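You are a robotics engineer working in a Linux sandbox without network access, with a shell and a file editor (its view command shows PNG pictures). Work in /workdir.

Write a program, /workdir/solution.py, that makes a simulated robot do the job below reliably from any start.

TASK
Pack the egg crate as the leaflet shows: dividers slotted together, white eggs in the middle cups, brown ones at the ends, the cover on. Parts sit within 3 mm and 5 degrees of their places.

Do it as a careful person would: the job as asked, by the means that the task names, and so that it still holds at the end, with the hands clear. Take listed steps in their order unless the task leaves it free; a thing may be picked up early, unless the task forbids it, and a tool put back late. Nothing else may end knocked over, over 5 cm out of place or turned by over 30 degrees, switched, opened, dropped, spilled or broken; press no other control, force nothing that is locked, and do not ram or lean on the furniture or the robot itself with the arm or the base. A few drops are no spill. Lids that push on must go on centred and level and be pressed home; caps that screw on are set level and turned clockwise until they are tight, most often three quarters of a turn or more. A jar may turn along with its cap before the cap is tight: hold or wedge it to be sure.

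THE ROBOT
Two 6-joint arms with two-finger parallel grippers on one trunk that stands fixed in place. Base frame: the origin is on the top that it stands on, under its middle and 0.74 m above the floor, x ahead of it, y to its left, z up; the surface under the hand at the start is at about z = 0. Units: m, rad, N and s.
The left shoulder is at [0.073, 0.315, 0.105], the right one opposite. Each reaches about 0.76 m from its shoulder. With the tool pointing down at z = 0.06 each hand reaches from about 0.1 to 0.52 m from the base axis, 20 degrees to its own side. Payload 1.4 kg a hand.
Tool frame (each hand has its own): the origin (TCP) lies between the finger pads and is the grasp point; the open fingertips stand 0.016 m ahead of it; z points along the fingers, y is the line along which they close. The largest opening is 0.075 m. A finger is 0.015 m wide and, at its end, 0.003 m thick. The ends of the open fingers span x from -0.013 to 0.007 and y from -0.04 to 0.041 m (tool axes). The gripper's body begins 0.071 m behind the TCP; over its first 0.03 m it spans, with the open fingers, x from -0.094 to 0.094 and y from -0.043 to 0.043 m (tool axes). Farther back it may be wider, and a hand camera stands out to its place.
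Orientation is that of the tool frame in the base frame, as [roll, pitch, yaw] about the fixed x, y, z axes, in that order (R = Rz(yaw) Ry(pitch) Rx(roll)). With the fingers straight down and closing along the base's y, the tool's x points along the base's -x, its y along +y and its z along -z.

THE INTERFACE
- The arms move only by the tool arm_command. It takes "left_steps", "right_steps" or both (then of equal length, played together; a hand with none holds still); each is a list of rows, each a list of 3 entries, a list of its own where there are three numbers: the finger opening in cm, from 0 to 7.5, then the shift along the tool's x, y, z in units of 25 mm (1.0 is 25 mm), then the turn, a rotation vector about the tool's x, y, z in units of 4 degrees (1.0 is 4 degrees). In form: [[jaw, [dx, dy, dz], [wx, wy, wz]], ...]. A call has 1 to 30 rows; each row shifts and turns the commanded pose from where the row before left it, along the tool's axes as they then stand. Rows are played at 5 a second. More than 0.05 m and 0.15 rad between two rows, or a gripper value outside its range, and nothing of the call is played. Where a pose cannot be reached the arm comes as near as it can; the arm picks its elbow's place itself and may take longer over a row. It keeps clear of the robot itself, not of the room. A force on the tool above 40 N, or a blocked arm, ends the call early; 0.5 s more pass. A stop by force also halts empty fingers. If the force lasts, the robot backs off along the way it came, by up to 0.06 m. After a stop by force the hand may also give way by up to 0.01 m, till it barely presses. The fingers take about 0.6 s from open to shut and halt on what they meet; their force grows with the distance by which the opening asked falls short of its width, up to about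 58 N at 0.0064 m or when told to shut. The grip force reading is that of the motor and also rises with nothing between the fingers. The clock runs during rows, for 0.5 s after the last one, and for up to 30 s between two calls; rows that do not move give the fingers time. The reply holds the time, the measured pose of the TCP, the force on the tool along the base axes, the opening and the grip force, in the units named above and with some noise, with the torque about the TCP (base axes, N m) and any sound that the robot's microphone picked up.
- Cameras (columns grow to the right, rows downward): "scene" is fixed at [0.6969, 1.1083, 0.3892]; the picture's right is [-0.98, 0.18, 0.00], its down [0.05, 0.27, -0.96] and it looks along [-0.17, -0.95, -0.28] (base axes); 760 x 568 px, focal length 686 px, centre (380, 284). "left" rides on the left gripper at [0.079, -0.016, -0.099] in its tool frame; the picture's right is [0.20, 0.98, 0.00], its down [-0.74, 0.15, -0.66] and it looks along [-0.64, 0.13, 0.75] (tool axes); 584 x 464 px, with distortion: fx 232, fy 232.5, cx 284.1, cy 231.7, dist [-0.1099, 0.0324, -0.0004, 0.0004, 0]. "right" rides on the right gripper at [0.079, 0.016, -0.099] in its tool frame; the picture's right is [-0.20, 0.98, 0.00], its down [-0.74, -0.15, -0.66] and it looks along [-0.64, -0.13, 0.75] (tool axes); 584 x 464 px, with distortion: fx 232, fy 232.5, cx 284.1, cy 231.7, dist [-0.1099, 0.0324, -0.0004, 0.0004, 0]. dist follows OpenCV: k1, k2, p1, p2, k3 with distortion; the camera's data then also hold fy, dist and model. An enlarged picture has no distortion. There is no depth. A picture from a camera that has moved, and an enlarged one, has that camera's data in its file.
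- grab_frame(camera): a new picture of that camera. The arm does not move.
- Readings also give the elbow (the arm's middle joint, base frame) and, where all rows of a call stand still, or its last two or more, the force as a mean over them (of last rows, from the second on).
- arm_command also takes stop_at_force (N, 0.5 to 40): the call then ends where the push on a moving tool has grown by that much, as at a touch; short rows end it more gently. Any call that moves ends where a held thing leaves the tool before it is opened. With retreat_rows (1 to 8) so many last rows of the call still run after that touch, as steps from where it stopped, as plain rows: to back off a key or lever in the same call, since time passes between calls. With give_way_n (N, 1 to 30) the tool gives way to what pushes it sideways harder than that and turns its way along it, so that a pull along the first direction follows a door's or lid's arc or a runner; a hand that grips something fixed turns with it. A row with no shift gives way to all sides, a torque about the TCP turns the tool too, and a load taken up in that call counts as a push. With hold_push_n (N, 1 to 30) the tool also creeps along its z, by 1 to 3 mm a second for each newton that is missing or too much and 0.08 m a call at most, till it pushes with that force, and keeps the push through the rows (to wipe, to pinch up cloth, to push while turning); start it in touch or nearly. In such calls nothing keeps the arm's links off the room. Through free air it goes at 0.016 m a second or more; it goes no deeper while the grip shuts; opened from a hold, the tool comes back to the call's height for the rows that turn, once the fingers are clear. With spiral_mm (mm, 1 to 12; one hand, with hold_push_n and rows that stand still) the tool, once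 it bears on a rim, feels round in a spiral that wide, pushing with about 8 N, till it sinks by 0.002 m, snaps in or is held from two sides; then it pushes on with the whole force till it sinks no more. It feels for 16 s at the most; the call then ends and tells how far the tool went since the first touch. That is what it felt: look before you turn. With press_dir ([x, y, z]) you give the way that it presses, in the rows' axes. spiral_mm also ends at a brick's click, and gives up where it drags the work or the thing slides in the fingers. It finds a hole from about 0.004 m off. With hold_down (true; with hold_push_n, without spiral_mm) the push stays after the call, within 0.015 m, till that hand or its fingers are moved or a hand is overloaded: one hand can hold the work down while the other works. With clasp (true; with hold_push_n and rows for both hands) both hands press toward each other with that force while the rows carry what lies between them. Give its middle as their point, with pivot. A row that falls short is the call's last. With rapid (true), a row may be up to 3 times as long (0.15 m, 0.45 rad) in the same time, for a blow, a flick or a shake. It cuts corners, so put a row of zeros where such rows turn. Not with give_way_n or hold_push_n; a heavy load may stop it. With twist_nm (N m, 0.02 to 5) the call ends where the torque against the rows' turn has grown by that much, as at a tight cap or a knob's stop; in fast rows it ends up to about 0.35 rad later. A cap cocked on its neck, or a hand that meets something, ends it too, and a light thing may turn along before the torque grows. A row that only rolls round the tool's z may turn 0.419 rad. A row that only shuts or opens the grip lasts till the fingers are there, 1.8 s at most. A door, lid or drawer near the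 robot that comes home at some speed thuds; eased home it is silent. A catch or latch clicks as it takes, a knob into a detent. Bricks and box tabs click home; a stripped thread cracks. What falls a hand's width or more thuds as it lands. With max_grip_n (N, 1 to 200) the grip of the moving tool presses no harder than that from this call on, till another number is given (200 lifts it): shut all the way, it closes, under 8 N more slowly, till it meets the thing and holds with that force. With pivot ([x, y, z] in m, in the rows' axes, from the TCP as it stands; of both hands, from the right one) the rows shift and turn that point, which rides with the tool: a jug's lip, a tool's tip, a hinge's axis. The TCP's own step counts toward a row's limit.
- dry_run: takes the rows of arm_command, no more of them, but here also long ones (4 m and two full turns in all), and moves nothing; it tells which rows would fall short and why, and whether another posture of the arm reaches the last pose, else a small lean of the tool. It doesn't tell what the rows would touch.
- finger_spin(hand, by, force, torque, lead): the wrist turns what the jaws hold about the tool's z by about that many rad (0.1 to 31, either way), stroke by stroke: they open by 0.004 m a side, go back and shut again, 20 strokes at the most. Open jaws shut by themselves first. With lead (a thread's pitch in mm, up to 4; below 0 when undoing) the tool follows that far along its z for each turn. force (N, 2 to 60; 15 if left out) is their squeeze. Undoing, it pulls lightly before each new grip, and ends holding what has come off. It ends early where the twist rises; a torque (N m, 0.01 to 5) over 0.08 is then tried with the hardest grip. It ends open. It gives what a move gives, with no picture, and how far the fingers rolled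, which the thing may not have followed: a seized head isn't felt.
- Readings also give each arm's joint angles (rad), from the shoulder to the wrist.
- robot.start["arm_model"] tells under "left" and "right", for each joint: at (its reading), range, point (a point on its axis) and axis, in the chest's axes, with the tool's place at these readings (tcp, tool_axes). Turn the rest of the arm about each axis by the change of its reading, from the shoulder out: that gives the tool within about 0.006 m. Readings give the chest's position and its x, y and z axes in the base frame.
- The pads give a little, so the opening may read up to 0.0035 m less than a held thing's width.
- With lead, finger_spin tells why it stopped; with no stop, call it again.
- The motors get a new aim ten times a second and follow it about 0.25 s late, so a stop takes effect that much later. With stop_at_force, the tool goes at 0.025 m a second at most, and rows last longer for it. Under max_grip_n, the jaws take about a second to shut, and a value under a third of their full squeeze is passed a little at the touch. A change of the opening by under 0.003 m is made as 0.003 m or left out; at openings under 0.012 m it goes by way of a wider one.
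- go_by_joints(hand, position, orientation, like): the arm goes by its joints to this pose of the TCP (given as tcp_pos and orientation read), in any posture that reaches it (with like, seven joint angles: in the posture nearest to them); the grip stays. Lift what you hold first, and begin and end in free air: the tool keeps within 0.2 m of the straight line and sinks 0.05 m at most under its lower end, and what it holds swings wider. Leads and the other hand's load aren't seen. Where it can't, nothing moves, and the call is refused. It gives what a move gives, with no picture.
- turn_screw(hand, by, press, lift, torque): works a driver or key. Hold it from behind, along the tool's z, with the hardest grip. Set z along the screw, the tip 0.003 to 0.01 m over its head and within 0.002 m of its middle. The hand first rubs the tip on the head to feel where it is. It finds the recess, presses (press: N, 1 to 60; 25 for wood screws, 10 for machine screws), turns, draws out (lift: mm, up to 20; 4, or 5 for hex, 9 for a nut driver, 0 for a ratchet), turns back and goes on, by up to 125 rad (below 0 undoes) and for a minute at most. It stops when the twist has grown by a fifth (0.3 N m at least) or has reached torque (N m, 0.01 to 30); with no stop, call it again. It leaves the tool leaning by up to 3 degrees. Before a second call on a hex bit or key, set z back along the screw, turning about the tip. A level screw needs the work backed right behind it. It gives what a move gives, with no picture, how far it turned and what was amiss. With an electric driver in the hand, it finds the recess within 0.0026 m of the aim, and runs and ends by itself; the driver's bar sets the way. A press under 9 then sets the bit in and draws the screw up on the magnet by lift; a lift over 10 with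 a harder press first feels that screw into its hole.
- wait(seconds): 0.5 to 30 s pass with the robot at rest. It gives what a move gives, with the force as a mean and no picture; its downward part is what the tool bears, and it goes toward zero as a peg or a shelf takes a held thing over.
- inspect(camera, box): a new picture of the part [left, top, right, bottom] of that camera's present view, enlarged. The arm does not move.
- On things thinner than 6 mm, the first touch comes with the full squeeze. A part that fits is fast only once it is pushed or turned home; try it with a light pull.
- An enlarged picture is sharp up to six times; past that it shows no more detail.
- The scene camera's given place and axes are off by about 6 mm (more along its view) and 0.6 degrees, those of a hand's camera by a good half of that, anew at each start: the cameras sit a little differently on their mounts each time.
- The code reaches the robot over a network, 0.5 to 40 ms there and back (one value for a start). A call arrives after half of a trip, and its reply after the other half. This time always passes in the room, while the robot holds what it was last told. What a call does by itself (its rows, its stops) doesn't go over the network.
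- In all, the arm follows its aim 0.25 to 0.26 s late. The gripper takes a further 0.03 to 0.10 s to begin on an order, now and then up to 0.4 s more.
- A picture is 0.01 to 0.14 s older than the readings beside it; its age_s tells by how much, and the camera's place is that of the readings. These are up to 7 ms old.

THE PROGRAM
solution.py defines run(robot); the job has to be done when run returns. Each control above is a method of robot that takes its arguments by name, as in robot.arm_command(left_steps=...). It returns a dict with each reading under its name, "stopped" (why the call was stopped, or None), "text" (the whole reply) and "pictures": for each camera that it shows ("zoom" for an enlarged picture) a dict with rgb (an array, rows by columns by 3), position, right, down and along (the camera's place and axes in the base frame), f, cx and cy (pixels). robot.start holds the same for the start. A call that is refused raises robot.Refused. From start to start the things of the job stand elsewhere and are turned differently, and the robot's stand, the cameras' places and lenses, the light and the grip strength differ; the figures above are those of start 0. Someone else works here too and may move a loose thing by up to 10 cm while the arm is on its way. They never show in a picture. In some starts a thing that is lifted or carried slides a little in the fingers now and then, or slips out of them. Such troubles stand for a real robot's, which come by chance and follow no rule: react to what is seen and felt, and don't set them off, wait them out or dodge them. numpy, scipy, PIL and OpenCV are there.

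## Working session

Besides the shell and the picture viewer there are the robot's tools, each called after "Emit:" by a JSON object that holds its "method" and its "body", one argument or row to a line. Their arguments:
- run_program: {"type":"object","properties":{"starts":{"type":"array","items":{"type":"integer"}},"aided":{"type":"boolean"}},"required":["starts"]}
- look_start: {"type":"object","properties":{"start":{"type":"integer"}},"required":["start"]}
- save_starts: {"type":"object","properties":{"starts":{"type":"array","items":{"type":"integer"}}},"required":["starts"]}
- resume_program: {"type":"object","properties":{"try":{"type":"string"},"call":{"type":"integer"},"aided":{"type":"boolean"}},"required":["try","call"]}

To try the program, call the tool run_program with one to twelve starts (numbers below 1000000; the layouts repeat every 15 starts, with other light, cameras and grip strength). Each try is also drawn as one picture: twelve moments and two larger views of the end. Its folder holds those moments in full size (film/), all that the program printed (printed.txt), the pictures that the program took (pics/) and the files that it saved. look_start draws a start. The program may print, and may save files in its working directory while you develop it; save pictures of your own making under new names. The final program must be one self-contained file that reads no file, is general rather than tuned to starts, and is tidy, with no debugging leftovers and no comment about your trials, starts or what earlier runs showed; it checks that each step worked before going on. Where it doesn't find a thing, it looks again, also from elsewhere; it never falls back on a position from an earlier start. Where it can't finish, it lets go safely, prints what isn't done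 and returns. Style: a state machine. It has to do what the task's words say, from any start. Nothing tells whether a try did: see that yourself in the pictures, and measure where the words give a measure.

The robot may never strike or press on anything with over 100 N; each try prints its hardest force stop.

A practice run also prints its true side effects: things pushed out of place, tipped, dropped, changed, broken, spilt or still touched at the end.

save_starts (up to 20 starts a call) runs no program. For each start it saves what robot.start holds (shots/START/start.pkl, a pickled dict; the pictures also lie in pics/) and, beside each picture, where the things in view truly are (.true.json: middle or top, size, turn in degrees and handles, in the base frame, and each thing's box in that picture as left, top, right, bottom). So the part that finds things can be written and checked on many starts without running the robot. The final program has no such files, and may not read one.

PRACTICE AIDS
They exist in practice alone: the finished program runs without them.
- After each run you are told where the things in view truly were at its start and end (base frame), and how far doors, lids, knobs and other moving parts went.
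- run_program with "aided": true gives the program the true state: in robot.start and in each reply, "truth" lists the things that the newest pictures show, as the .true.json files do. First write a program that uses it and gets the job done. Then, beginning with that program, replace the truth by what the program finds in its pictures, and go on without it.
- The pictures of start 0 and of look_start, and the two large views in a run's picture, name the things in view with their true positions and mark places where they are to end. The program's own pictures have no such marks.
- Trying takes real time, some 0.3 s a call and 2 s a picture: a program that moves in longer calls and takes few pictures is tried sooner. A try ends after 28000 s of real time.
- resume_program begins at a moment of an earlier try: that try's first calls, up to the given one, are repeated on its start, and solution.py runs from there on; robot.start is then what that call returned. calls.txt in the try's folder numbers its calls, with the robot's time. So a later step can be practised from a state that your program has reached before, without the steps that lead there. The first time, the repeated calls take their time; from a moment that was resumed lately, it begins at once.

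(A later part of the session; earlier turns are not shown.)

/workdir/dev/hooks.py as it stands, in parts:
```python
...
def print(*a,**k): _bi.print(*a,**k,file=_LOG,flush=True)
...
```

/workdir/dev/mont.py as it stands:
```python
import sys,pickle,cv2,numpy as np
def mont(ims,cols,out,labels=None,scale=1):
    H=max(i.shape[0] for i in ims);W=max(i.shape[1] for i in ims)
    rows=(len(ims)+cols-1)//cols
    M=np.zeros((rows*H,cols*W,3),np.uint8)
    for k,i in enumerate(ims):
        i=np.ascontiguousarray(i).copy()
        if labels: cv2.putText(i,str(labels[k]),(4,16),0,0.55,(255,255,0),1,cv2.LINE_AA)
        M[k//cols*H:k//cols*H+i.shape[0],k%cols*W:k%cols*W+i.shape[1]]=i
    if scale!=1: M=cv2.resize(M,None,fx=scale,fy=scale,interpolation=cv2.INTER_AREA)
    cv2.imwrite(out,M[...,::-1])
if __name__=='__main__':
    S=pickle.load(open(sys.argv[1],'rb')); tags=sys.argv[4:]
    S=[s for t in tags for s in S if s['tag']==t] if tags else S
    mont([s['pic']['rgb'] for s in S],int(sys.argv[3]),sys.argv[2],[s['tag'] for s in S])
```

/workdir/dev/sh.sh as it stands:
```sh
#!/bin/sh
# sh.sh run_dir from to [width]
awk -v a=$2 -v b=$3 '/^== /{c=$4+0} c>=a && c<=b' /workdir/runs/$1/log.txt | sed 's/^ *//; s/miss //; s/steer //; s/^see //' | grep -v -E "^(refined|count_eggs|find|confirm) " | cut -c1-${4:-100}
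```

```bash
cd /workdir && sh dev/sh.sh 053_start36 0 130 130
```

```text
== search call None cpu 0
v8 left left: s0.52 n72 (-0.8 2.2 2.6 | 0.44 0.67 0.08)
v8 left rack: s0.79 n144 (9.8 -5.6 25.1 | -1.36 -4.37 -0.74)
v8 left crate: s0.82 n592 (1.2 -2.2 0.1 | -0.20 -0.29 0.19)
v8 left cover: s0.91 n149 (0.3 -0.8 1.7 | -0.00 -0.29 -0.10)
v8 left leaflet: s0.95 n112 (2.3 0.8 0.8 | -0.09 -0.24 0.14)
v10 left board: s0.70 n131 (0.1 0.2 0.3 | -0.41 -0.43 -0.02)
v11 left left: s0.89 n112 (-0.1 0.4 0.2 | 0.65 0.04 0.17)
v11 left rack: s0.00 n0 (0.1 0.5 0.2 | 0.06 -0.01 -0.02)
v11 left board: s0.71 n159 (-1.4 -5.8 5.3 | -0.69 -0.17 0.16)
v11 left crate: s0.85 n717 (-0.2 0.2 -0.7 | 0.04 0.03 -0.02)
v11 left cover: s0.86 n101 (0.3 -0.5 0.3 | -0.02 -0.02 -0.04)
v11 left leaflet: s0.90 n111 (1.3 -0.7 -0.3 | 0.05 -0.14 0.05)
v12 left board: s0.68 n181 (0.5 -0.2 -0.9 | -0.50 -0.47 -0.02)
v13 right right: s0.86 n119 (1.6 3.9 2.3 | -0.11 0.17 0.08)
v13 right rack: s0.64 n77 (22.4 20.3 39.0 | 2.40 -2.06 0.40)
v13 right rack wide: s0.62 n76 (25.2 24.5 37.5 | 2.26 -1.61 0.42)
v13 right board: s0.74 n178 (5.5 -0.6 0.9 | -0.27 0.40 0.67)
v13 right crate: s0.72 n567 (-0.3 -2.2 1.4 | -0.56 -0.26 0.10)
v13 right cover: s0.96 n50 (1.6 -2.0 0.1 | 0.22 0.04 -0.30)
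v13 right leaflet: s0.97 n110 (0.3 2.2 -0.6 | -0.12 -0.16 -0.24)
v14 right board: s0.58 n161 (-0.9 -1.4 1.0 | 0.11 0.49 0.18)
v15 left left: s0.86 n120 (0.1 0.2 -0.7 | -0.21 0.22 -0.10)
v15 left rack: s0.74 n84 (-0.9 3.8 -3.5 | -0.61 0.29 0.08)
v15 left board: s0.00 n0 (-0.0 0.1 -0.3 | 0.03 -0.00 -0.02)
v15 left crate: s0.89 n300 (-1.1 0.8 0.8 | 0.14 0.07 0.04)
v15 left cover: s0.66 n278 (-1.7 0.3 -0.1 | 0.14 0.26 -0.04)
v15 left leaflet: s0.00 n0 (-0.4 0.1 0.5 | -0.07 0.02 -0.04)
v16 right right: s0.82 n115 (-0.0 0.0 -0.4 | -0.09 0.43 -0.03)
v16 right rack: s0.92 n34 (3.8 -0.2 4.4 | 0.26 -0.15 -0.18)
v16 right board: s0.66 n66 (0.5 0.7 1.5 | -0.21 -0.53 -0.03)
v16 right crate: s0.80 n616 (2.1 1.7 -1.4 | 0.46 -0.24 -0.12)
v16 right cover: s0.80 n392 (1.7 -0.4 -0.7 | 0.29 0.14 -0.11)
v16 right leaflet: s0.90 n149 (0.5 -1.1 0.4 | -0.17 0.15 -0.21)
v17 right right: s0.87 n100 (-0.0 0.0 0.1 | 0.13 -0.17 -0.09)
v17 right rack: s0.78 n104 (2.3 4.4 2.1 | -0.11 -0.34 0.45)
v17 right board: s0.76 n181 (1.6 -1.5 0.6 | 0.02 0.13 0.19)
v17 right crate: s0.79 n440 (0.2 0.2 -0.2 | 0.13 -0.34 -0.01)
v17 right cover: s0.90 n53 (1.2 -1.9 0.8 | 0.08 -0.05 -0.20)
v17 right leaflet: s0.00 n0 (0.1 -0.3 -0.1 | 0.01 -0.00 0.01)
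v18 right board: s0.70 n198 (-0.8 -1.1 1.0 | -0.08 0.05 0.05)
missing [] leaf 13/-0.1 cove 13/0.4 crat 13/-0.2 long 13/0.0 b12 w13 b12 w12 b12 b18(tilt 3/0 h-127)
== choose call 35 cpu 23
PLAN left long at [569.92 436.59   6.09] BY_EDGE cost 1.98 tilt 20 -> long [437.56 149.95  10.51]
== take call 35 cpu 23
v20 left left: s0.90 n167 (-0.2 -0.2 0.1 | -0.22 0.09 0.02)
v20 left rack: s0.85 n155 (2.1 -2.6 -0.4 | 0.06 0.49 -0.09)
v20 left long: s0.69 n304 (0.1 0.3 -0.0 | -0.03 0.80 0.28)
v21 left rack: s0.76 n117 (-1.7 0.2 -0.8 | 0.42 0.16 0.12)
v21 left long: s0.66 n257 (-0.4 0.5 -1.0 | 0.01 -0.09 0.02)
grip (0, 200) -> 3.2 50.9
Setback: the left arm stopped: stopped in row 7 (left hand): the held thing left the tool; the commanded pose is now the measured 
== recover call 49 cpu 24
== choose call 50 cpu 24
== search call 50 cpu 24
v22 left left: s0.79 n55 (-0.4 -0.4 1.3 | 0.07 -0.24 -0.08)
v22 left rack: s0.57 n115 (1.0 1.0 0.7 | 0.52 0.30 0.45)
v22 left rack wide: s0.61 n124 (1.0 0.7 1.1 | 0.39 0.09 0.34)
v22 left board: s0.00 n0 (0.0 0.0 -0.1 | 0.01 -0.00 0.00)
v22 left crate: s0.00 n0 (0.0 0.0 -0.1 | 0.01 -0.00 0.00)
v22 left cover: s0.69 n389 (-0.2 0.0 0.3 | -0.12 0.27 0.12)
v22 left leaflet: s0.00 n0 (0.0 0.0 -0.0 | 0.01 -0.00 0.00)
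v23 left crate: s0.00 n0 (0.0 0.0 -0.0 | 0.01 -0.00 -0.00)
v24 left rack: s0.60 n119 (0.1 -0.0 0.0 | 0.16 0.09 0.20)
count_dividers v24 left long at [568.72 434.03  -1.51] s0.11 n39
v25 scene rack: s0.83 n191 (-0.0 -0.3 0.0 | 0.03 -0.02 0.10)
v25 scene board: s0.76 n167 (-0.8 0.6 0.9 | 0.07 0.09 -0.17)
v25 scene crate: s0.79 n471 (0.2 0.4 -0.1 | -0.06 0.05 -0.06)
v25 scene cover: s0.71 n441 (-0.1 0.8 0.2 | 0.06 0.00 -0.03)
v25 scene leaflet: s0.83 n76 (-0.1 -0.1 0.1 | 0.10 0.02 0.04)
v26 scene crate: s0.85 n477 (0.3 0.8 0.2 | -0.01 0.06 -0.03)
count_dividers v26 scene long at [439.59 152.49   6.7 ] s0.31 n60
v27 scene rack: s0.77 n175 (-0.3 -0.6 -0.3 | 0.08 0.05 0.02)
count_dividers v27 scene long at [571.33 438.39 -11.96] s0.14 n30
v28 left left: s0.79 n55 (-0.2 -0.0 0.7 | -0.16 -0.09 -0.05)
v28 left rack: s0.75 n171 (-2.9 -2.2 0.4 | -0.28 -0.32 -0.41)
v28 left board: s0.85 n160 (-1.3 0.2 1.8 | 0.04 -0.09 -0.00)
v28 left crate: s0.77 n547 (0.1 -0.4 -0.6 | 0.00 -0.16 0.07)
v28 left cover: s0.66 n193 (-0.6 1.3 0.1 | 0.08 0.12 0.01)
v28 left leaflet: s0.81 n169 (-0.5 -1.2 -0.1 | -0.04 0.16 -0.15)
v29 left crate: s0.93 n591 (0.2 -0.1 -0.3 | 0.02 -0.01 0.09)
count_dividers v29 left long at [440.46 152.01  16.37] s0.30 n101
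v30 left rack: s0.73 n162 (-0.2 -0.1 -0.4 | 0.05 0.07 0.10)
count_dividers v30 left long at [575.22 443.36  -9.79] s0.29 n58
v31 left left: s0.87 n61 (-0.0 0.2 0.7 | 0.01 -0.02 -0.04)
v31 left rack: s0.00 n0 (-0.7 0.7 0.5 | -0.02 -0.03 0.09)
v31 left board: s0.72 n186 (-0.6 -0.5 2.4 | 0.14 -0.15 0.07)
v31 left crate: s0.82 n692 (0.3 0.1 -0.4 | -0.10 -0.04 0.05)
v31 left cover: s0.90 n105 (0.2 -0.3 -0.1 | 0.05 0.07 -0.04)
v31 left leaflet: s0.88 n122 (0.1 -1.5 -1.2 | 0.16 0.13 -0.24)
v32 left crate: s0.91 n702 (0.3 -0.0 -0.2 | -0.02 -0.04 0.09)
count_dividers v32 left long at [436.62 147.98  15.9 ] s0.19 n71
v33 left rack: s0.00 n0 (0.1 -0.2 -0.2 | -0.01 -0.02 0.01)
v34 right right: s0.89 n120 (-0.1 -0.2 0.4 | -0.01 0.04 0.08)
v34 right rack: s0.59 n86 (2.6 -2.0 -0.4 | 0.16 0.28 -0.27)
v34 right rack wide: s0.62 n90 (1.0 -3.6 0.1 | 0.11 1.18 1.08)
v34 right board: s0.73 n188 (0.2 -0.5 1.4 | 0.07 0.43 -0.02)
v34 right crate: s0.75 n578 (-0.1 -0.5 0.9 | -0.18 -0.18 0.03)
v34 right cover: s0.96 n47 (1.2 -1.9 -0.3 | 0.16 0.10 -0.24)
v34 right leaflet: s0.97 n116 (0.4 0.7 -0.1 | -0.13 -0.01 -0.01)
v35 right crate: s0.96 n685 (1.1 0.6 -1.4 | -0.03 -0.12 0.03)
count_dividers v35 right long at [440.2  153.22  29.31] s0.14 n50
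v36 right rack: s0.70 n150 (-0.0 0.5 -0.4 | 0.10 -0.15 0.20)
count_dividers v36 right long at [570.76 437.13  -9.21] s0.43 n38
v37 left left: s0.87 n61 (-0.1 -0.1 0.8 | -0.02 -0.13 -0.04)
v37 left rack: s0.77 n186 (-1.2 0.8 -0.1 | 0.02 -0.36 0.03)
v37 left board: s0.00 n0 (0.0 0.0 -0.1 | 0.01 0.00 -0.00)
v37 left crate: s0.89 n294 (-1.8 0.2 -0.0 | 0.25 0.06 -0.06)
v37 left cover: s0.68 n372 (-1.0 0.3 -0.1 | 0.18 0.21 -0.05)
v37 left leaflet: s0.00 n0 (0.2 -0.3 -0.2 | 0.01 -0.03 0.00)
v38 left crate: s0.87 n303 (0.1 -0.4 0.2 | -0.12 -0.04 -0.00)
count_dividers v38 left long at [445.9  161.69   7.92] s0.36 n41
v39 left rack: s0.79 n178 (0.4 -0.4 -0.7 | -0.02 -0.04 0.03)
count_dividers v39 left long at [567.99 434.98  -5.37] s0.20 n51
v40 right right: s0.84 n119 (-0.0 -0.0 -0.2 | -0.00 0.32 0.06)
v40 right rack: s0.00 n0 (-1.4 1.0 1.4 | 0.09 -0.02 0.11)
v40 right board: s0.45 n42 (0.4 0.9 2.1 | 0.21 -0.14 -0.02)
v40 right board wide: s0.78 n73 (0.2 -5.0 -1.4 | -7.52 -5.13 0.89)
v40 right crate: s0.81 n601 (2.7 0.4 0.6 | 0.43 -0.45 -0.18)
v40 right cover: s0.81 n407 (1.7 1.2 0.0 | 0.09 -0.11 0.06)
v40 right leaflet: s0.86 n147 (0.6 -1.0 1.0 | -0.28 0.04 0.00)
v41 right crate: s0.95 n686 (0.5 1.2 -1.3 | 0.06 -0.01 0.19)
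count_dividers v41 right long at [438.58 153.13  14.47] s0.10 n40
v42 right rack: s0.86 n30 (-0.5 0.3 0.5 | 0.13 0.02 0.14)
count_dividers v42 right long at [569.21 436.41   7.07] s0.00 n0
v43 right right: s0.87 n101 (-0.0 0.0 0.0 | 0.08 -0.09 -0.04)
v43 right rack: s0.67 n106 (0.2 2.6 0.6 | 0.10 -0.00 0.35)
v43 right board: s0.75 n199 (0.8 -1.3 1.0 | -0.04 0.10 0.09)
v43 right crate: s0.80 n447 (0.1 0.3 -0.1 | 0.15 -0.25 -0.11)
v43 right cover: s0.88 n52 (1.2 -2.0 0.4 | 0.12 0.00 -0.21)
v43 right leaflet: s0.00 n0 (0.1 -0.3 -0.0 | 0.01 -0.01 0.01)
v44 right crate: s0.92 n510 (-0.4 0.1 0.0 | -0.32 -0.29 -0.07)
count_dividers v44 right long at [436.56 149.58  -4.57] s0.11 n23
v45 right rack: s0.68 n147 (0.5 1.2 -0.8 | 0.14 -0.11 0.05)
count_dividers v45 right long at [572.56 438.26 -10.44] s0.50 n53
v46 right right: s0.99 n140 (-0.1 0.1 0.1 | 0.07 0.08 -0.11)
v46 right rack: s0.00 n0 (0.1 0.0 0.1 | 0.01 0.00 -0.01)
v46 right board: s0.00 n0 (0.1 0.1 0.0 | 0.01 -0.01 -0.01)
v46 right crate: s0.00 n0 (0.1 0.1 0.0 | 0.01 0.00 -0.01)
v46 right cover: s0.00 n0 (0.1 0.0 0.1 | 0.01 0.00 -0.01)
v46 right leaflet: s0.00 n0 (0.1 0.1 0.0 | 0.02 0.00 -0.01)
v47 right crate: s0.00 n0 (0.1 0.1 0.0 | 0.01 0.00 -0.01)
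v48 right rack: s0.00 n0 (0.1 0.0 0.1 | 0.01 0.00 -0.01)
v49 left left: s0.91 n64 (-0.1 0.0 0.3 | 0.12 0.05 -0.03)
v49 left rack: s0.00 n0 (-0.5 0.4 0.1 | -0.07 0.02 0.04)
v49 left board: s0.00 n0 (0.1 0.1 -0.1 | 0.02 -0.01 0.00)
v49 left crate: s0.00 n0 (0.1 0.1 -0.1 | 0.02 -0.00 0.00)
v49 left cover: s0.00 n0 (0.0 0.5 -0.2 | 0.04 -0.00 0.01)
v49 left leaflet: s0.00 n0 (0.1 0.1 -0.1 | 0.02 -0.01 0.00)
v50 left crate: s0.00 n0 (0.1 0.1 -0.1 | 0.02 -0.00 0.00)
v51 left rack: s0.00 n0 (0.0 0.4 -0.0 | 0.04 -0.01 -0.00)
v52 left left: s0.00 n0 (0.1 0.1 0.4 | 0.02 0.06 -0.07)
v52 left rack: s0.00 n0 (0.1 0.1 0.0 | 0.02 -0.00 -0.00)
v52 left board: s0.73 n191 (-1.5 -2.2 2.5 | -0.27 0.04 0.02)
v52 left crate: s0.00 n0 (0.1 -0.6 -0.3 | -0.01 0.02 -0.08)
v52 left cover: s0.00 n0 (0.0 0.0 -0.1 | 0.01 0.00 0.00)
v52 left leaflet: s0.80 n77 (0.0 0.0 -0.5 | -0.08 0.13 0.01)
v53 left crate: s0.00 n0 (0.1 -0.3 -0.4 | -0.05 0.02 -0.02)
v54 left rack: s0.00 n0 (0.0 0.0 -0.0 | -0.00 0.00 -0.00)
v55 left left: s0.96 n67 (-0.3 -0.0 0.5 | 0.01 -0.01 -0.02)
v55 left rack: s0.77 n188 (-2.2 0.3 1.4 | -0.07 -0.34 0.18)
v55 left board: s0.00 n0 (0.1 0.0 -0.1 | 0.01 -0.00 0.00)
v55 left crate: s0.93 n523 (-0.3 0.3 0.9 | -0.05 0.08 0.02)
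v55 left cover: s0.73 n404 (-0.8 1.0 0.2 | 0.13 0.14 0.12)
v55 left leaflet: s0.63 n71 (-0.6 -1.0 0.1 | -0.01 0.09 -0.14)
v55 left leaflet wide: s0.88 n99 (1.6 -4.5 -2.3 | 0.13 0.08 0.52)
v56 left crate: s0.88 n501 (0.6 -0.4 -0.3 | -0.11 -0.00 0.06)
count_dividers v56 left long at [440.88 154.91   7.67] s0.27 n72
v57 left rack: s0.78 n186 (0.2 -0.2 -0.7 | 0.01 0.02 0.03)
count_dividers v57 left long at [562.59 428.54   5.66] s0.20 n50
v58 left left: s0.96 n67 (0.0 0.0 0.2 | -0.05 -0.07 -0.02)
v58 left rack: s0.95 n53 (0.2 -1.8 -0.8 | -0.30 -0.14 0.03)
v58 left board: s0.71 n36 (1.2 -0.8 -1.0 | -0.46 -0.65 0.09)
v58 left crate: s0.91 n699 (-1.5 -0.0 0.1 | 0.11 0.14 -0.05)
v58 left cover: s0.74 n410 (-0.5 0.1 -0.1 | 0.01 0.12 -0.15)
v58 left leaflet: s0.86 n195 (0.8 -0.6 -0.5 | 0.03 0.00 0.01)
v59 left crate: s0.90 n693 (-0.2 -0.1 -0.0 | -0.01 0.03 -0.03)
count_dividers v59 left long at [438.73 153.1   10.52] s0.33 n113
v60 left rack: s0.82 n55 (0.1 -0.2 -0.6 | -0.10 -0.05 0.02)
count_dividers v60 left long at [572.03 439.46   8.17] s0.34 n53
v61 right right: s0.97 n90 (-0.0 -0.1 0.1 | 0.00 -0.03 0.14)
v61 right rack: s0.65 n106 (-0.7 1.7 2.9 | 0.50 0.22 -0.03)
v61 right board: s0.77 n176 (0.7 -1.1 1.9 | 0.01 0.45 0.07)
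v61 right crate: s0.84 n696 (-0.8 -0.3 1.0 | 0.14 -0.18 -0.04)
v61 right cover: s0.80 n461 (0.4 -0.1 0.2 | -0.13 -0.08 0.07)
v61 right leaflet: s0.91 n149 (0.9 0.3 -1.0 | -0.09 0.02 -0.02)
v62 right crate: s0.92 n735 (0.1 0.6 -1.0 | -0.19 -0.06 0.01)
count_dividers v62 right long at [438.85 149.84  32.22] s0.14 n46
v63 right rack: s0.66 n151 (0.5 1.0 -1.5 | -0.07 -0.05 0.12)
count_dividers v63 right long at [569.49 436.74  -0.43] s0.22 n37
v64 left left: s0.94 n66 (-0.1 -0.1 0.3 | 0.08 -0.00 0.02)
v64 left rack: s0.77 n176 (-0.7 0.8 1.9 | 0.06 -0.23 -0.04)
v64 left board: s0.00 n0 (0.0 0.0 -0.1 | 0.01 -0.00 -0.00)
v64 left crate: s0.00 n0 (0.0 0.0 -0.1 | 0.01 -0.00 0.00)
v64 left cover: s0.66 n104 (-1.0 -0.4 -0.9 | 0.36 0.16 -0.16)
v64 left leaflet: s0.00 n0 (0.0 0.0 -0.1 | 0.01 -0.00 0.00)
v65 left crate: s0.00 n0 (0.0 0.0 -0.1 | 0.01 -0.00 -0.00)
v66 left rack: s0.80 n179 (-0.6 -0.2 0.3 | -0.10 0.05 0.08)
count_dividers v66 left long at [563.18 430.49 -10.38] s0.22 n33
v67 right right: s0.95 n134 (-0.1 -0.0 -0.1 | -0.06 0.11 -0.02)
v67 right rack: s0.66 n101 (3.5 0.8 1.3 | 0.35 0.37 -0.27)
v67 right board: s0.67 n44 (1.3 -0.3 -0.1 | 0.13 -0.12 -0.05)
v67 right crate: s0.83 n660 (0.5 1.1 -0.9 | 0.27 -0.10 -0.07)
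v67 right cover: s0.85 n493 (1.8 -0.5 -0.5 | 0.11 0.09 -0.14)
v67 right leaflet: s0.90 n203 (0.9 0.1 0.2 | -0.11 0.27 -0.02)
v68 right crate: s0.94 n723 (-0.3 0.4 -0.9 | 0.02 0.06 0.08)
count_dividers v68 right long at [436.89 150.51   6.39] s0.05 n17
v69 right rack: s0.71 n145 (-0.5 0.3 -0.5 | 0.13 0.04 0.23)
count_dividers v69 right long at [571.67 439.74  31.01] s0.13 n37
v70 right right: s0.86 n71 (0.0 -0.0 0.1 | -0.05 -0.03 0.05)
v70 right rack: s0.00 n0 (-1.4 1.4 1.0 | -0.01 -0.06 0.12)
v70 right board: s0.48 n12 (-1.3 1.5 0.9 | 0.67 0.43 -0.04)
v70 right board wide: s0.48 n12 (-1.6 3.1 -1.4 | -0.15 0.82 0.42)
v70 right crate: s0.00 n0 (0.0 0.2 -0.0 | 0.01 -0.01 -0.00)
v70 right cover: s0.00 n0 (0.0 0.2 0.0 | 0.02 -0.01 -0.01)
v70 right leaflet: s0.00 n0 (0.0 0.1 -0.1 | 0.01 -0.00 0.00)
v71 right crate: s0.00 n0 (-0.0 0.1 -0.2 | -0.00 0.01 0.00)
v72 right rack: s0.00 n0 (0.1 0.2 -0.0 | 0.02 -0.00 -0.01)
v73 right right: s0.99 n138 (-0.2 0.1 -0.0 | 0.08 -0.02 -0.17)
v73 right rack: s0.00 n0 (0.1 0.1 0.1 | 0.01 0.00 -0.01)
v73 right board: s0.00 n0 (0.1 0.1 0.0 | 0.01 -0.01 -0.00)
v73 right crate: s0.00 n0 (-0.0 0.2 0.0 | 0.01 -0.00 -0.00)
v73 right cover: s0.00 n0 (-0.0 0.2 0.1 | 0.01 -0.00 -0.00)
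v73 right leaflet: s0.00 n0 (0.1 0.3 0.2 | 0.05 -0.01 -0.02)
v74 right crate: s0.00 n0 (0.1 0.1 0.1 | 0.02 -0.00 -0.01)
v75 right rack: s0.00 n0 (0.1 0.1 0.1 | 0.01 0.00 -0.01)
v76 left left: s0.89 n62 (0.0 -0.2 0.3 | -0.01 0.01 -0.00)
v76 left rack: s0.00 n0 (0.0 0.1 -0.0 | 0.02 -0.00 0.00)
v76 left board: s0.00 n0 (0.1 0.1 -0.1 | 0.02 -0.01 -0.00)
v76 left crate: s0.00 n0 (0.1 0.1 -0.1 | 0.02 -0.01 0.00)
v76 left cover: s0.00 n0 (0.0 0.2 -0.0 | 0.02 -0.00 0.01)
v76 left leaflet: s0.00 n0 (0.1 0.1 -0.2 | 0.02 -0.01 0.00)
v77 left crate: s0.00 n0 (0.1 0.1 -0.1 | 0.02 -0.01 0.00)
v78 left rack: s0.00 n0 (0.0 0.1 -0.0 | 0.02 -0.00 0.00)
v79 left left: s0.99 n69 (0.0 -0.0 0.2 | -0.15 -0.02 -0.01)
v79 left rack: s0.00 n0 (0.1 0.1 0.1 | 0.02 -0.00 -0.00)
v79 left board: s0.63 n67 (-0.6 -1.4 2.6 | -0.47 -0.26 0.09)
v79 left crate: s0.94 n173 (-0.3 0.2 -1.0 | -0.22 0.05 0.07)
v79 left cover: s0.00 n0 (0.0 0.0 -0.1 | 0.00 0.00 -0.00)
v79 left leaflet: s0.85 n147 (0.3 -0.6 -0.9 | 0.06 0.03 -0.09)
v80 left crate: s0.94 n193 (0.2 0.0 -0.9 | -0.09 -0.07 0.06)
count_dividers v80 left long at [434.24 145.24  32.14] s0.32 n23
v81 left rack: s0.00 n0 (0.0 0.0 -0.0 | 0.00 -0.00 -0.00)
v82 left left: s0.96 n67 (0.1 -0.1 -0.0 | -0.08 -0.10 -0.01)
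v82 left rack: s0.70 n155 (-3.0 3.7 1.3 | 0.26 -0.03 0.35)
v82 left board: s0.81 n207 (-2.0 0.6 0.3 | 0.18 0.11 -0.16)
v82 left crate: s0.00 n0 (0.0 0.0 0.0 | 0.00 0.00 0.00)
v82 left cover: s0.60 n164 (-0.0 0.7 -1.0 | -0.04 0.26 -0.10)
v82 left cover wide: s0.57 n154 (3.3 0.3 -1.7 | 0.10 0.39 0.99)
v82 left leaflet: s0.95 n40 (1.5 0.5 -0.1 | -0.03 -0.04 0.16)
v83 left crate: s0.44 n11 (-0.1 -0.1 -0.3 | -0.00 -0.02 0.03)
count_dividers v83 left long at [436.98 149.96  11.36] s0.00 n0
v84 left rack: s0.78 n161 (0.7 -0.3 -0.7 | 0.01 0.05 -0.09)
count_dividers v84 left long at [561.58 428.53  -5.77] s0.15 n44
v85 left left: s0.96 n67 (0.1 -0.1 0.1 | -0.11 0.00 -0.02)
v85 left rack: s0.00 n0 (0.0 0.2 0.1 | 0.03 -0.01 -0.01)
v85 left board: s0.90 n138 (-0.3 0.3 1.1 | 0.20 -0.29 -0.14)
v85 left crate: s0.88 n602 (-0.4 -0.4 0.1 | -0.03 0.03 -0.05)
v85 left cover: s0.00 n0 (0.1 -0.5 -0.3 | -0.03 0.02 -0.04)
v85 left leaflet: s0.70 n77 (-0.0 -0.5 0.6 | -0.06 -0.07 -0.09)
v85 left leaflet wide: s0.88 n98 (2.9 -3.9 -1.9 | 0.19 0.17 -0.31)
v86 left crate: s0.86 n566 (-0.3 0.6 0.4 | -0.01 -0.04 0.12)
count_dividers v86 left long at [426.06 135.72  30.31] s0.33 n116
v87 left rack: s0.00 n0 (-0.2 0.1 0.2 | 0.00 0.01 0.00)
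v88 right right: s0.96 n133 (-0.1 -0.1 0.0 | 0.14 0.03 -0.03)
v88 right rack: s0.00 n0 (0.8 -1.8 -2.6 | -0.14 0.06 -0.08)
v88 right board: s0.63 n79 (-1.2 -1.7 2.4 | 0.08 -0.00 -0.07)
v88 right crate: s0.00 n0 (0.0 0.0 0.0 | 0.00 0.00 0.00)
v88 right cover: s0.00 n0 (0.3 -1.4 -0.8 | -0.01 0.09 -0.07)
v88 right leaflet: s0.68 n17 (0.4 1.1 2.1 | -0.11 -0.25 0.18)
v88 right leaflet wide: s0.68 n17 (1.8 1.8 0.1 | -0.03 -0.01 0.21)
v89 right crate: s0.00 n0 (0.2 -0.7 -0.4 | -0.05 0.05 -0.08)
v90 right rack: s0.00 n0 (-0.6 0.4 0.9 | 0.02 -0.07 0.05)
v91 left left: s0.96 n67 (0.1 0.1 0.1 | 0.03 -0.06 -0.02)
v91 left rack: s0.00 n0 (0.3 -2.1 -0.8 | -0.07 0.04 -0.18)
v91 left board: s0.88 n144 (-3.3 2.0 4.1 | 0.05 0.43 0.10)
v91 left crate: s0.87 n642 (-0.3 0.5 -1.1 | -0.04 0.12 0.17)
v91 left cover: s0.00 n0 (0.0 0.0 0.0 | 0.00 0.00 0.00)
v91 left leaflet: s0.68 n17 (-0.1 -0.3 0.9 | -0.06 -0.14 -0.07)
v91 left leaflet wide: s0.88 n22 (-5.2 0.2 -0.2 | 0.00 0.05 -2.45)
v92 left crate: s0.89 n645 (0.1 -0.0 -0.1 | 0.04 -0.02 0.13)
count_dividers v92 left long at [437.02 150.58  18.08] s0.29 n107
v93 left rack: s0.00 n0 (0.0 0.0 0.0 | 0.00 0.00 0.00)
v94 right right: s0.94 n132 (-0.1 0.0 0.1 | -0.09 0.07 -0.10)
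v94 right rack: s0.00 n0 (0.1 0.2 0.2 | 0.03 -0.01 -0.02)
v94 right board: s0.00 n0 (-0.7 0.2 0.7 | 0.03 0.06 0.05)
v94 right crate: s0.00 n0 (-0.9 0.6 0.8 | 0.02 -0.06 0.09)
v94 right cover: s0.00 n0 (-1.2 1.1 1.3 | 0.01 -0.09 0.10)
v94 right leaflet: s1.00 n95 (1.1 -0.6 1.4 | 0.12 0.15 -0.40)
v95 right crate: s0.00 n0 (0.2 -0.4 -0.3 | -0.08 -0.07 -0.05)
v96 right rack: s0.00 n0 (0.0 0.1 -0.0 | 0.01 0.00 -0.01)
v97 right right: s0.96 n114 (-0.0 -0.1 0.1 | -0.06 -0.03 -0.06)
v97 right rack: s0.00 n0 (0.7 -1.9 -2.6 | -0.12 0.10 -0.09)
v97 right board: s0.76 n65 (0.7 -2.8 1.1 | -0.03 -0.06 -0.04)
v97 right crate: s0.84 n37 (0.1 -0.3 1.2 | 0.16 -0.09 -0.05)
v97 right cover: s0.74 n325 (-2.2 3.2 -0.9 | -0.24 0.04 0.52)
v97 right leaflet: s0.96 n134 (0.8 0.3 -0.1 | -0.12 -0.06 -0.04)
v98 right crate: s0.89 n40 (0.2 -0.2 -0.2 | 0.14 0.09 0.04)
count_dividers v98 right long at [437.17 150.13  11.34] s0.00 n0
v99 right rack: s0.00 n0 (0.1 -0.3 -0.1 | -0.02 -0.03 -0.02)
v100 right right: s0.96 n133 (-0.1 0.1 -0.2 | 0.07 0.11 -0.13)
v100 right rack: s0.00 n0 (0.1 0.0 0.0 | 0.01 0.00 -0.01)
v100 right board: s0.00 n0 (0.1 0.1 -0.0 | 0.01 -0.01 -0.01)
v100 right crate: s0.00 n0 (0.1 0.0 0.0 | 0.01 0.00 -0.01)
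v100 right cover: s0.00 n0 (0.1 0.0 0.0 | 0.01 0.00 -0.01)
v100 right leaflet: s0.00 n0 (0.1 0.1 0.0 | 0.01 0.00 -0.00)
v101 right crate: s0.00 n0 (0.1 0.0 0.0 | 0.01 0.00 -0.01)
v102 right rack: s0.00 n0 (0.1 0.0 0.0 | 0.01 0.00 -0.01)
v103 left left: s0.89 n62 (-0.0 0.2 0.3 | 0.09 -0.04 -0.03)
v103 left rack: s0.77 n111 (-0.8 -0.6 2.7 | -0.28 -0.38 -0.05)
v103 left board: s0.00 n0 (0.0 0.0 -0.1 | 0.01 0.00 -0.00)
v103 left crate: s0.00 n0 (-0.4 0.0 0.3 | -0.05 0.00 -0.06)
v103 left cover: s0.00 n0 (0.2 -0.5 -0.3 | 0.03 -0.00 -0.05)
v103 left leaflet: s0.00 n0 (0.0 0.0 -0.1 | 0.01 -0.00 0.00)
v104 left crate: s0.00 n0 (0.0 0.1 -0.1 | 0.02 -0.01 -0.01)
v105 left rack: s0.77 n118 (1.0 0.1 -0.8 | 0.21 0.08 0.05)
count_dividers v105 left long at [569.36 437.25   1.88] s0.09 n4
v106 left left: s0.85 n51 (-0.1 -0.1 0.3 | -0.06 0.12 -0.00)
v106 left rack: s0.00 n0 (0.0 0.1 0.0 | 0.01 0.00 -0.00)
v106 left board: s0.80 n214 (0.1 -0.4 1.9 | 0.01 -0.27 0.17)
v106 left crate: s0.00 n0 (-0.2 0.3 0.5 | -0.03 -0.05 0.02)
v106 left cover: s0.00 n0 (0.0 -0.0 -0.1 | 0.00 0.00 -0.00)
v106 left leaflet: s0.36 n9 (1.2 1.6 -0.4 | 0.11 -0.03 0.28)
v106 left leaflet wide: s0.36 n9 (1.0 1.6 -0.0 | 0.00 0.00 -0.17)
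v107 left crate: s0.00 n0 (-0.2 0.3 0.5 | -0.03 -0.05 0.02)
v108 left rack: s0.00 n0 (0.0 -0.0 -0.0 | 0.00 0.00 -0.00)
missing ['long'] leaf 12/-0.3 cove 13/0.5 crat 13/-0.1 b13 w13 b12 w13 b12 b18(tilt 3/0 h-127)
```

```bash
cd /workdir && ls runs/053_start36 | head -20; ls runs/053_start36/film; cat dev/vm.py; sed -n 44,54p runs/053_start36/calls.txt | cut -c1-260
```

```text
calls.txt
cases.pkl
film
film.png
log.txt
obs.pkl
pics
printed.txt
solution.py
v001.jpg
v002.jpg
v003.jpg
v004.jpg
v005.jpg
v006.jpg
v007.jpg
v008.jpg
v009.jpg
v010.jpg
v011.jpg
00_0s.png
01_12s.png
02_36s.png
03_55s.png
04_71s.png
05_91s.png
06_120s.png
07_147s.png
08_190s.png
09_224s.png
10_278s.png
11_317s.png
import sys,glob,cv2
sys.path.insert(0,'/workdir/dev')
from mont import mont
# vm.py run[_start] cols scale n n n
a=sys.argv[1].split('_'); d=sorted(glob.glob(f'/workdir/runs/{int(a[0]):03d}_start{a[1] if len(a)>1 else "*"}'))[0]; ns=[int(x) for x in sys.argv[4:]]
ims=[cv2.imread(f'{d}/v{n:03d}.jpg')[...,::-1] for n in ns]
ims=[i if i.shape[1]==584 else cv2.resize(i,(584,436),interpolation=cv2.INTER_AREA) for i in ims]
mont(ims,int(sys.argv[2]),'/workdir/v/a.png',ns,float(sys.argv[3]))
44 61.7 s arm_command
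45 62.7 s arm_command
46 63.6 s arm_command
47 64.6 s arm_command
48 65.5 s arm_command
49 67.2 s arm_command
50 69.4 s arm_command
51 69.4 s grab_frame
52 70.7 s inspect
53 70.8 s inspect
54 71.3 s grab_frame
```

```bash
cd /workdir && python3 dev/vm.py 53_36 2 1.0 21 24 27 30
```

```text
(no output)
```

View /workdir/v/a.png

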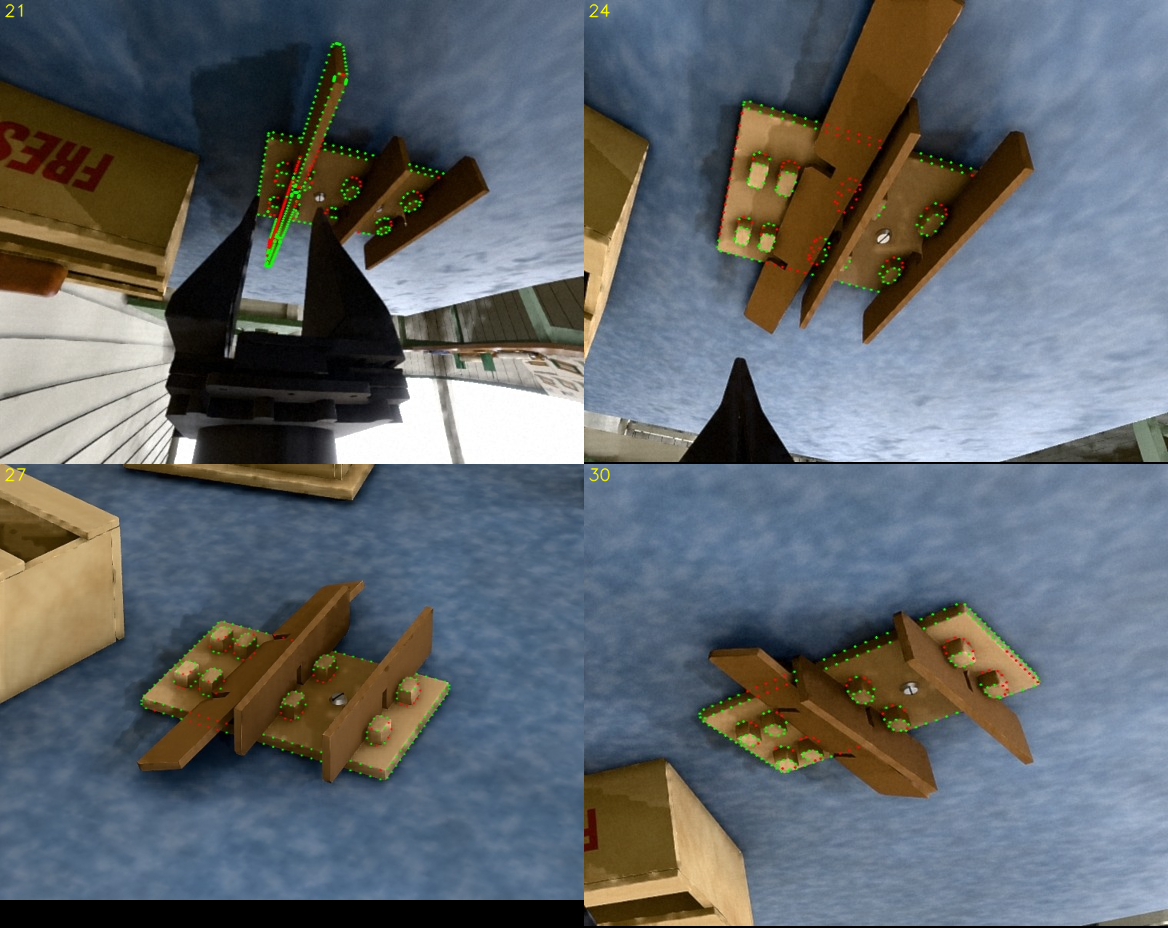

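```bash
cd /workdir && cat > dev/slips.py <<'E'
import glob,re,collections
n=collections.Counter(); s=collections.Counter()
for d in sorted(glob.glob('/workdir/runs/0[2-9]*_start*')):
    try: L=open(d+'/log.txt').read().split('\n')
    except: continue
    cur=None; st=''; drop='DROP' in ''.join(L)
    for l in L:
        m=re.match(r' *PLAN (\w+) (\w+)',l)
        if m: cur=m[2]; cur='egg' if cur in('white','brown') else cur; n[cur]+=1
        if l.startswith('=='): st=l.split()[1]+'@'+l.split()[3]
        if 'Setback' in l and ('left the tool' in l or 'slipped' in l):
            s[cur]+=1; print(d.split('/')[-1],cur,st,'inj' if drop else '',re.sub(r'.*(row \d+|slipped).*',r'\1',l))
print(n,s)
E
python3 dev/slips.py
```

```text
020_start0 cover take@276  row 8
031_start5 egg take@400  row 9
032_start10 cover take@387  row 7
032_start9 cover take@388  row 8
033_start36 egg take@262  row 7
033_start42 egg put@238  row 7
033_start42 egg take@271  row 7
033_start43 egg take@185  row 9
033_start43 egg take@224  row 8
046_start32 cover take@343  row 8
046_start32 cover take@354  row 6
046_start34 cover put@352  row 17
053_start36 long take@35  row 7
Counter({'egg': 233, 'short': 147, 'long': 77, 'cover': 49}) Counter({'cover': 6, 'egg': 6, 'long': 1})
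```

```bash
cd /workdir && cat src/04_parts.py
```

```text
# ---------------------------------------------------------------- the parts

def mm(*values):
    return np.array(values, float) * MM


CRATE_FEET, FLOOR_Z, WALL_Z = mm(3, 8, 24)
DIVIDER_HEIGHT = 26 * MM
HALF_LENGTH = {"long": 91.5 * MM, "short": 61.5 * MM}
CRATE_CUPS = [mm(x, y, 38) for x in (-60, 0, 60) for y in (-30, 30)]
BOARD_CUPS = [mm(x, y, 38) for x in (-78, 0, 78) for y in (-39, 39)]
# Divider frames lie in the middle of the lower edge, x along the divider.
RACK_SLOTS = [("long", flat(0, 45 * MM, 0, 6 * MM)), ("short", flat(0, 0, 0, 6 * MM)),
              ("short", flat(0, -45 * MM, 0, 6 * MM))]
CRATE_SLOTS = [("long", flat(0, 0, 0, FLOOR_Z)), ("short", flat(-30 * MM, 0, math.pi / 2, FLOOR_Z)),
               ("short", flat(30 * MM, 0, math.pi / 2, FLOOR_Z))]


def crate_shape():
    shape = Shape().box(mm(-107, 107), mm(-77, 77), mm(0.7, 7.4), WOOD)
    shape.box(mm(-88, 88), mm(-58, 58), mm(1, 8), FLOOR, 0)
    for s in (-1, 1):
        shape.box(mm(-97, 97), s * mm(62.5, 67), mm(7, 24), WOOD)
        shape.box(s * mm(92.5, 97), mm(-67, 67), mm(7, 24), WOOD)
        for span in (mm(-92.5, -32.7), mm(-27.3, 27.3), mm(32.7, 92.5)):
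            shape.box(span, s * mm(58, 62.5), mm(7, 24), WOOD)
        for span in (mm(-62.5, -2.7), mm(2.7, 62.5)):
            shape.box(s * mm(88, 92.5), span, mm(7, 24), WOOD)
    for x, y, _ in CRATE_CUPS:
        shape.ring(x, y, *mm(15.5, 21, 8, 21))
    return shape


def divider_shape(kind):
    shape, end = Shape(), HALF_LENGTH[kind] / MM - 0.15
    teeth = [(-end, -32.6), (-27.4, 27.4), (32.6, end)] if kind == "long" else [(-end, -2.6), (2.6, end)]
    outlines = [[(-end, 0), (end, 0), (end, 12.5), (-end, 12.5)]]
    outlines += [[(a, 12.5), (b, 12.5), (b, 23.4), (b - 2.6, 26), (a + 2.6, 26), (a, 23.4)] for a, b in teeth]
    for outline in outlines:
        shape.hull([mm(x, y, z if kind == "long" else 26 - z) for x, z in outline for y in (-2, 2)], TEAK, 3 * MM, 8)
    return shape


def rack_shape():
    shape = Shape().box(mm(-40, 40), mm(-65, 65), mm(0.5, 5.6), WOOD)
    for y, s, t in itertools.product((-45, 0, 45), (-1, 1), (-1, 1)):
        shape.box(s * mm(12.2, 23.7), mm(y + 3.4 * t, y + 10.9 * t), mm(5.6, 13.8), WOOD)
    return shape


def board_shape():
    shape = Shape().box(mm(-115, 115), mm(-71.5, 71.5), mm(0.5, 5.8), WOOD)
    for x, y, _ in BOARD_CUPS:
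        shape.ring(x, y, *mm(15.5, 21, 6, 19))
    return shape


def cover_shape():
    shape = Shape()
    wall = ((0, 0), (0, 66), (6, 66), (6, 2.6), (3, 0))
    for s in (-1, 1):
        shape.hull([mm(x, s * (74.5 - d), z) for x in (-104.5, 104.5) for d, z in wall], WOOD)
        shape.hull([mm(s * (104.5 - d), y, z) for y in (-74.5, 74.5) for d, z in wall], WOOD)
        shape.box(mm(-104.4, 104.4), s * mm(52.6, 74.4), mm(66, 70.8), WOOD)
    shape.box(mm(-104.4, 104.4), mm(-12.9, 12.9), mm(66, 70.8), WOOD)
    return shape.box(mm(-39.2, 39.2), mm(-7.4, 7.4), mm(70.8, 92.2), HANDLE)


def leaflet_shape():
    """A tent of card; it is known by the drawings on its face."""
    side = ((-97, 0), (-97, 4), (52, 266), (58, 264), (97, 0))
    shape = Shape().hull([mm(x, y, z) for x in (-210, 210) for y, z in side], PAPER, 0)
    up, out = unit([0, 149, 262]), unit([0, -262, 149])
    for drawing in (((56, 15), (56, 113), (194.5, 113), (194.5, 15)),
                    ((-95, 47), (-93, 78), (-60, 127), (39, 94), (40, 67), (7, 13)),
                    ((-199, 47), (-198, 68), (-177, 100), (-109, 77), (-109, 57), (-131, 25)),
                    ((-199, 182), (-177, 221), (-109, 199), (-131, 159))):
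        shape.hull([mm(x, -97, 4) + (s * up + d * out) * MM for x, s in drawing for d in (-1, 0.2)], FLOOR, 6 * MM)
    return shape


SHAPES = {"leaflet": leaflet_shape(), "cover": cover_shape(), "crate": crate_shape(), "board": board_shape(),
          "rack": rack_shape(), "long": divider_shape("long"), "short": divider_shape("short"),
          "brown": EggShape(BROWN), "white": EggShape(WHITE), "egg": EggShape(BROWN)}
EGG_COUNT = {"white": 2, "brown": 4}
# The bench stands against a wall. The board and the rack are screwed down lengthwise, this far from it.
WALL = Shape().box((0, 0.5), (-2, 2), (-0.1, 1.5), PAPER, 0)
FROM_WALL = {"board": 475 * MM, "rack": 515 * MM}
```

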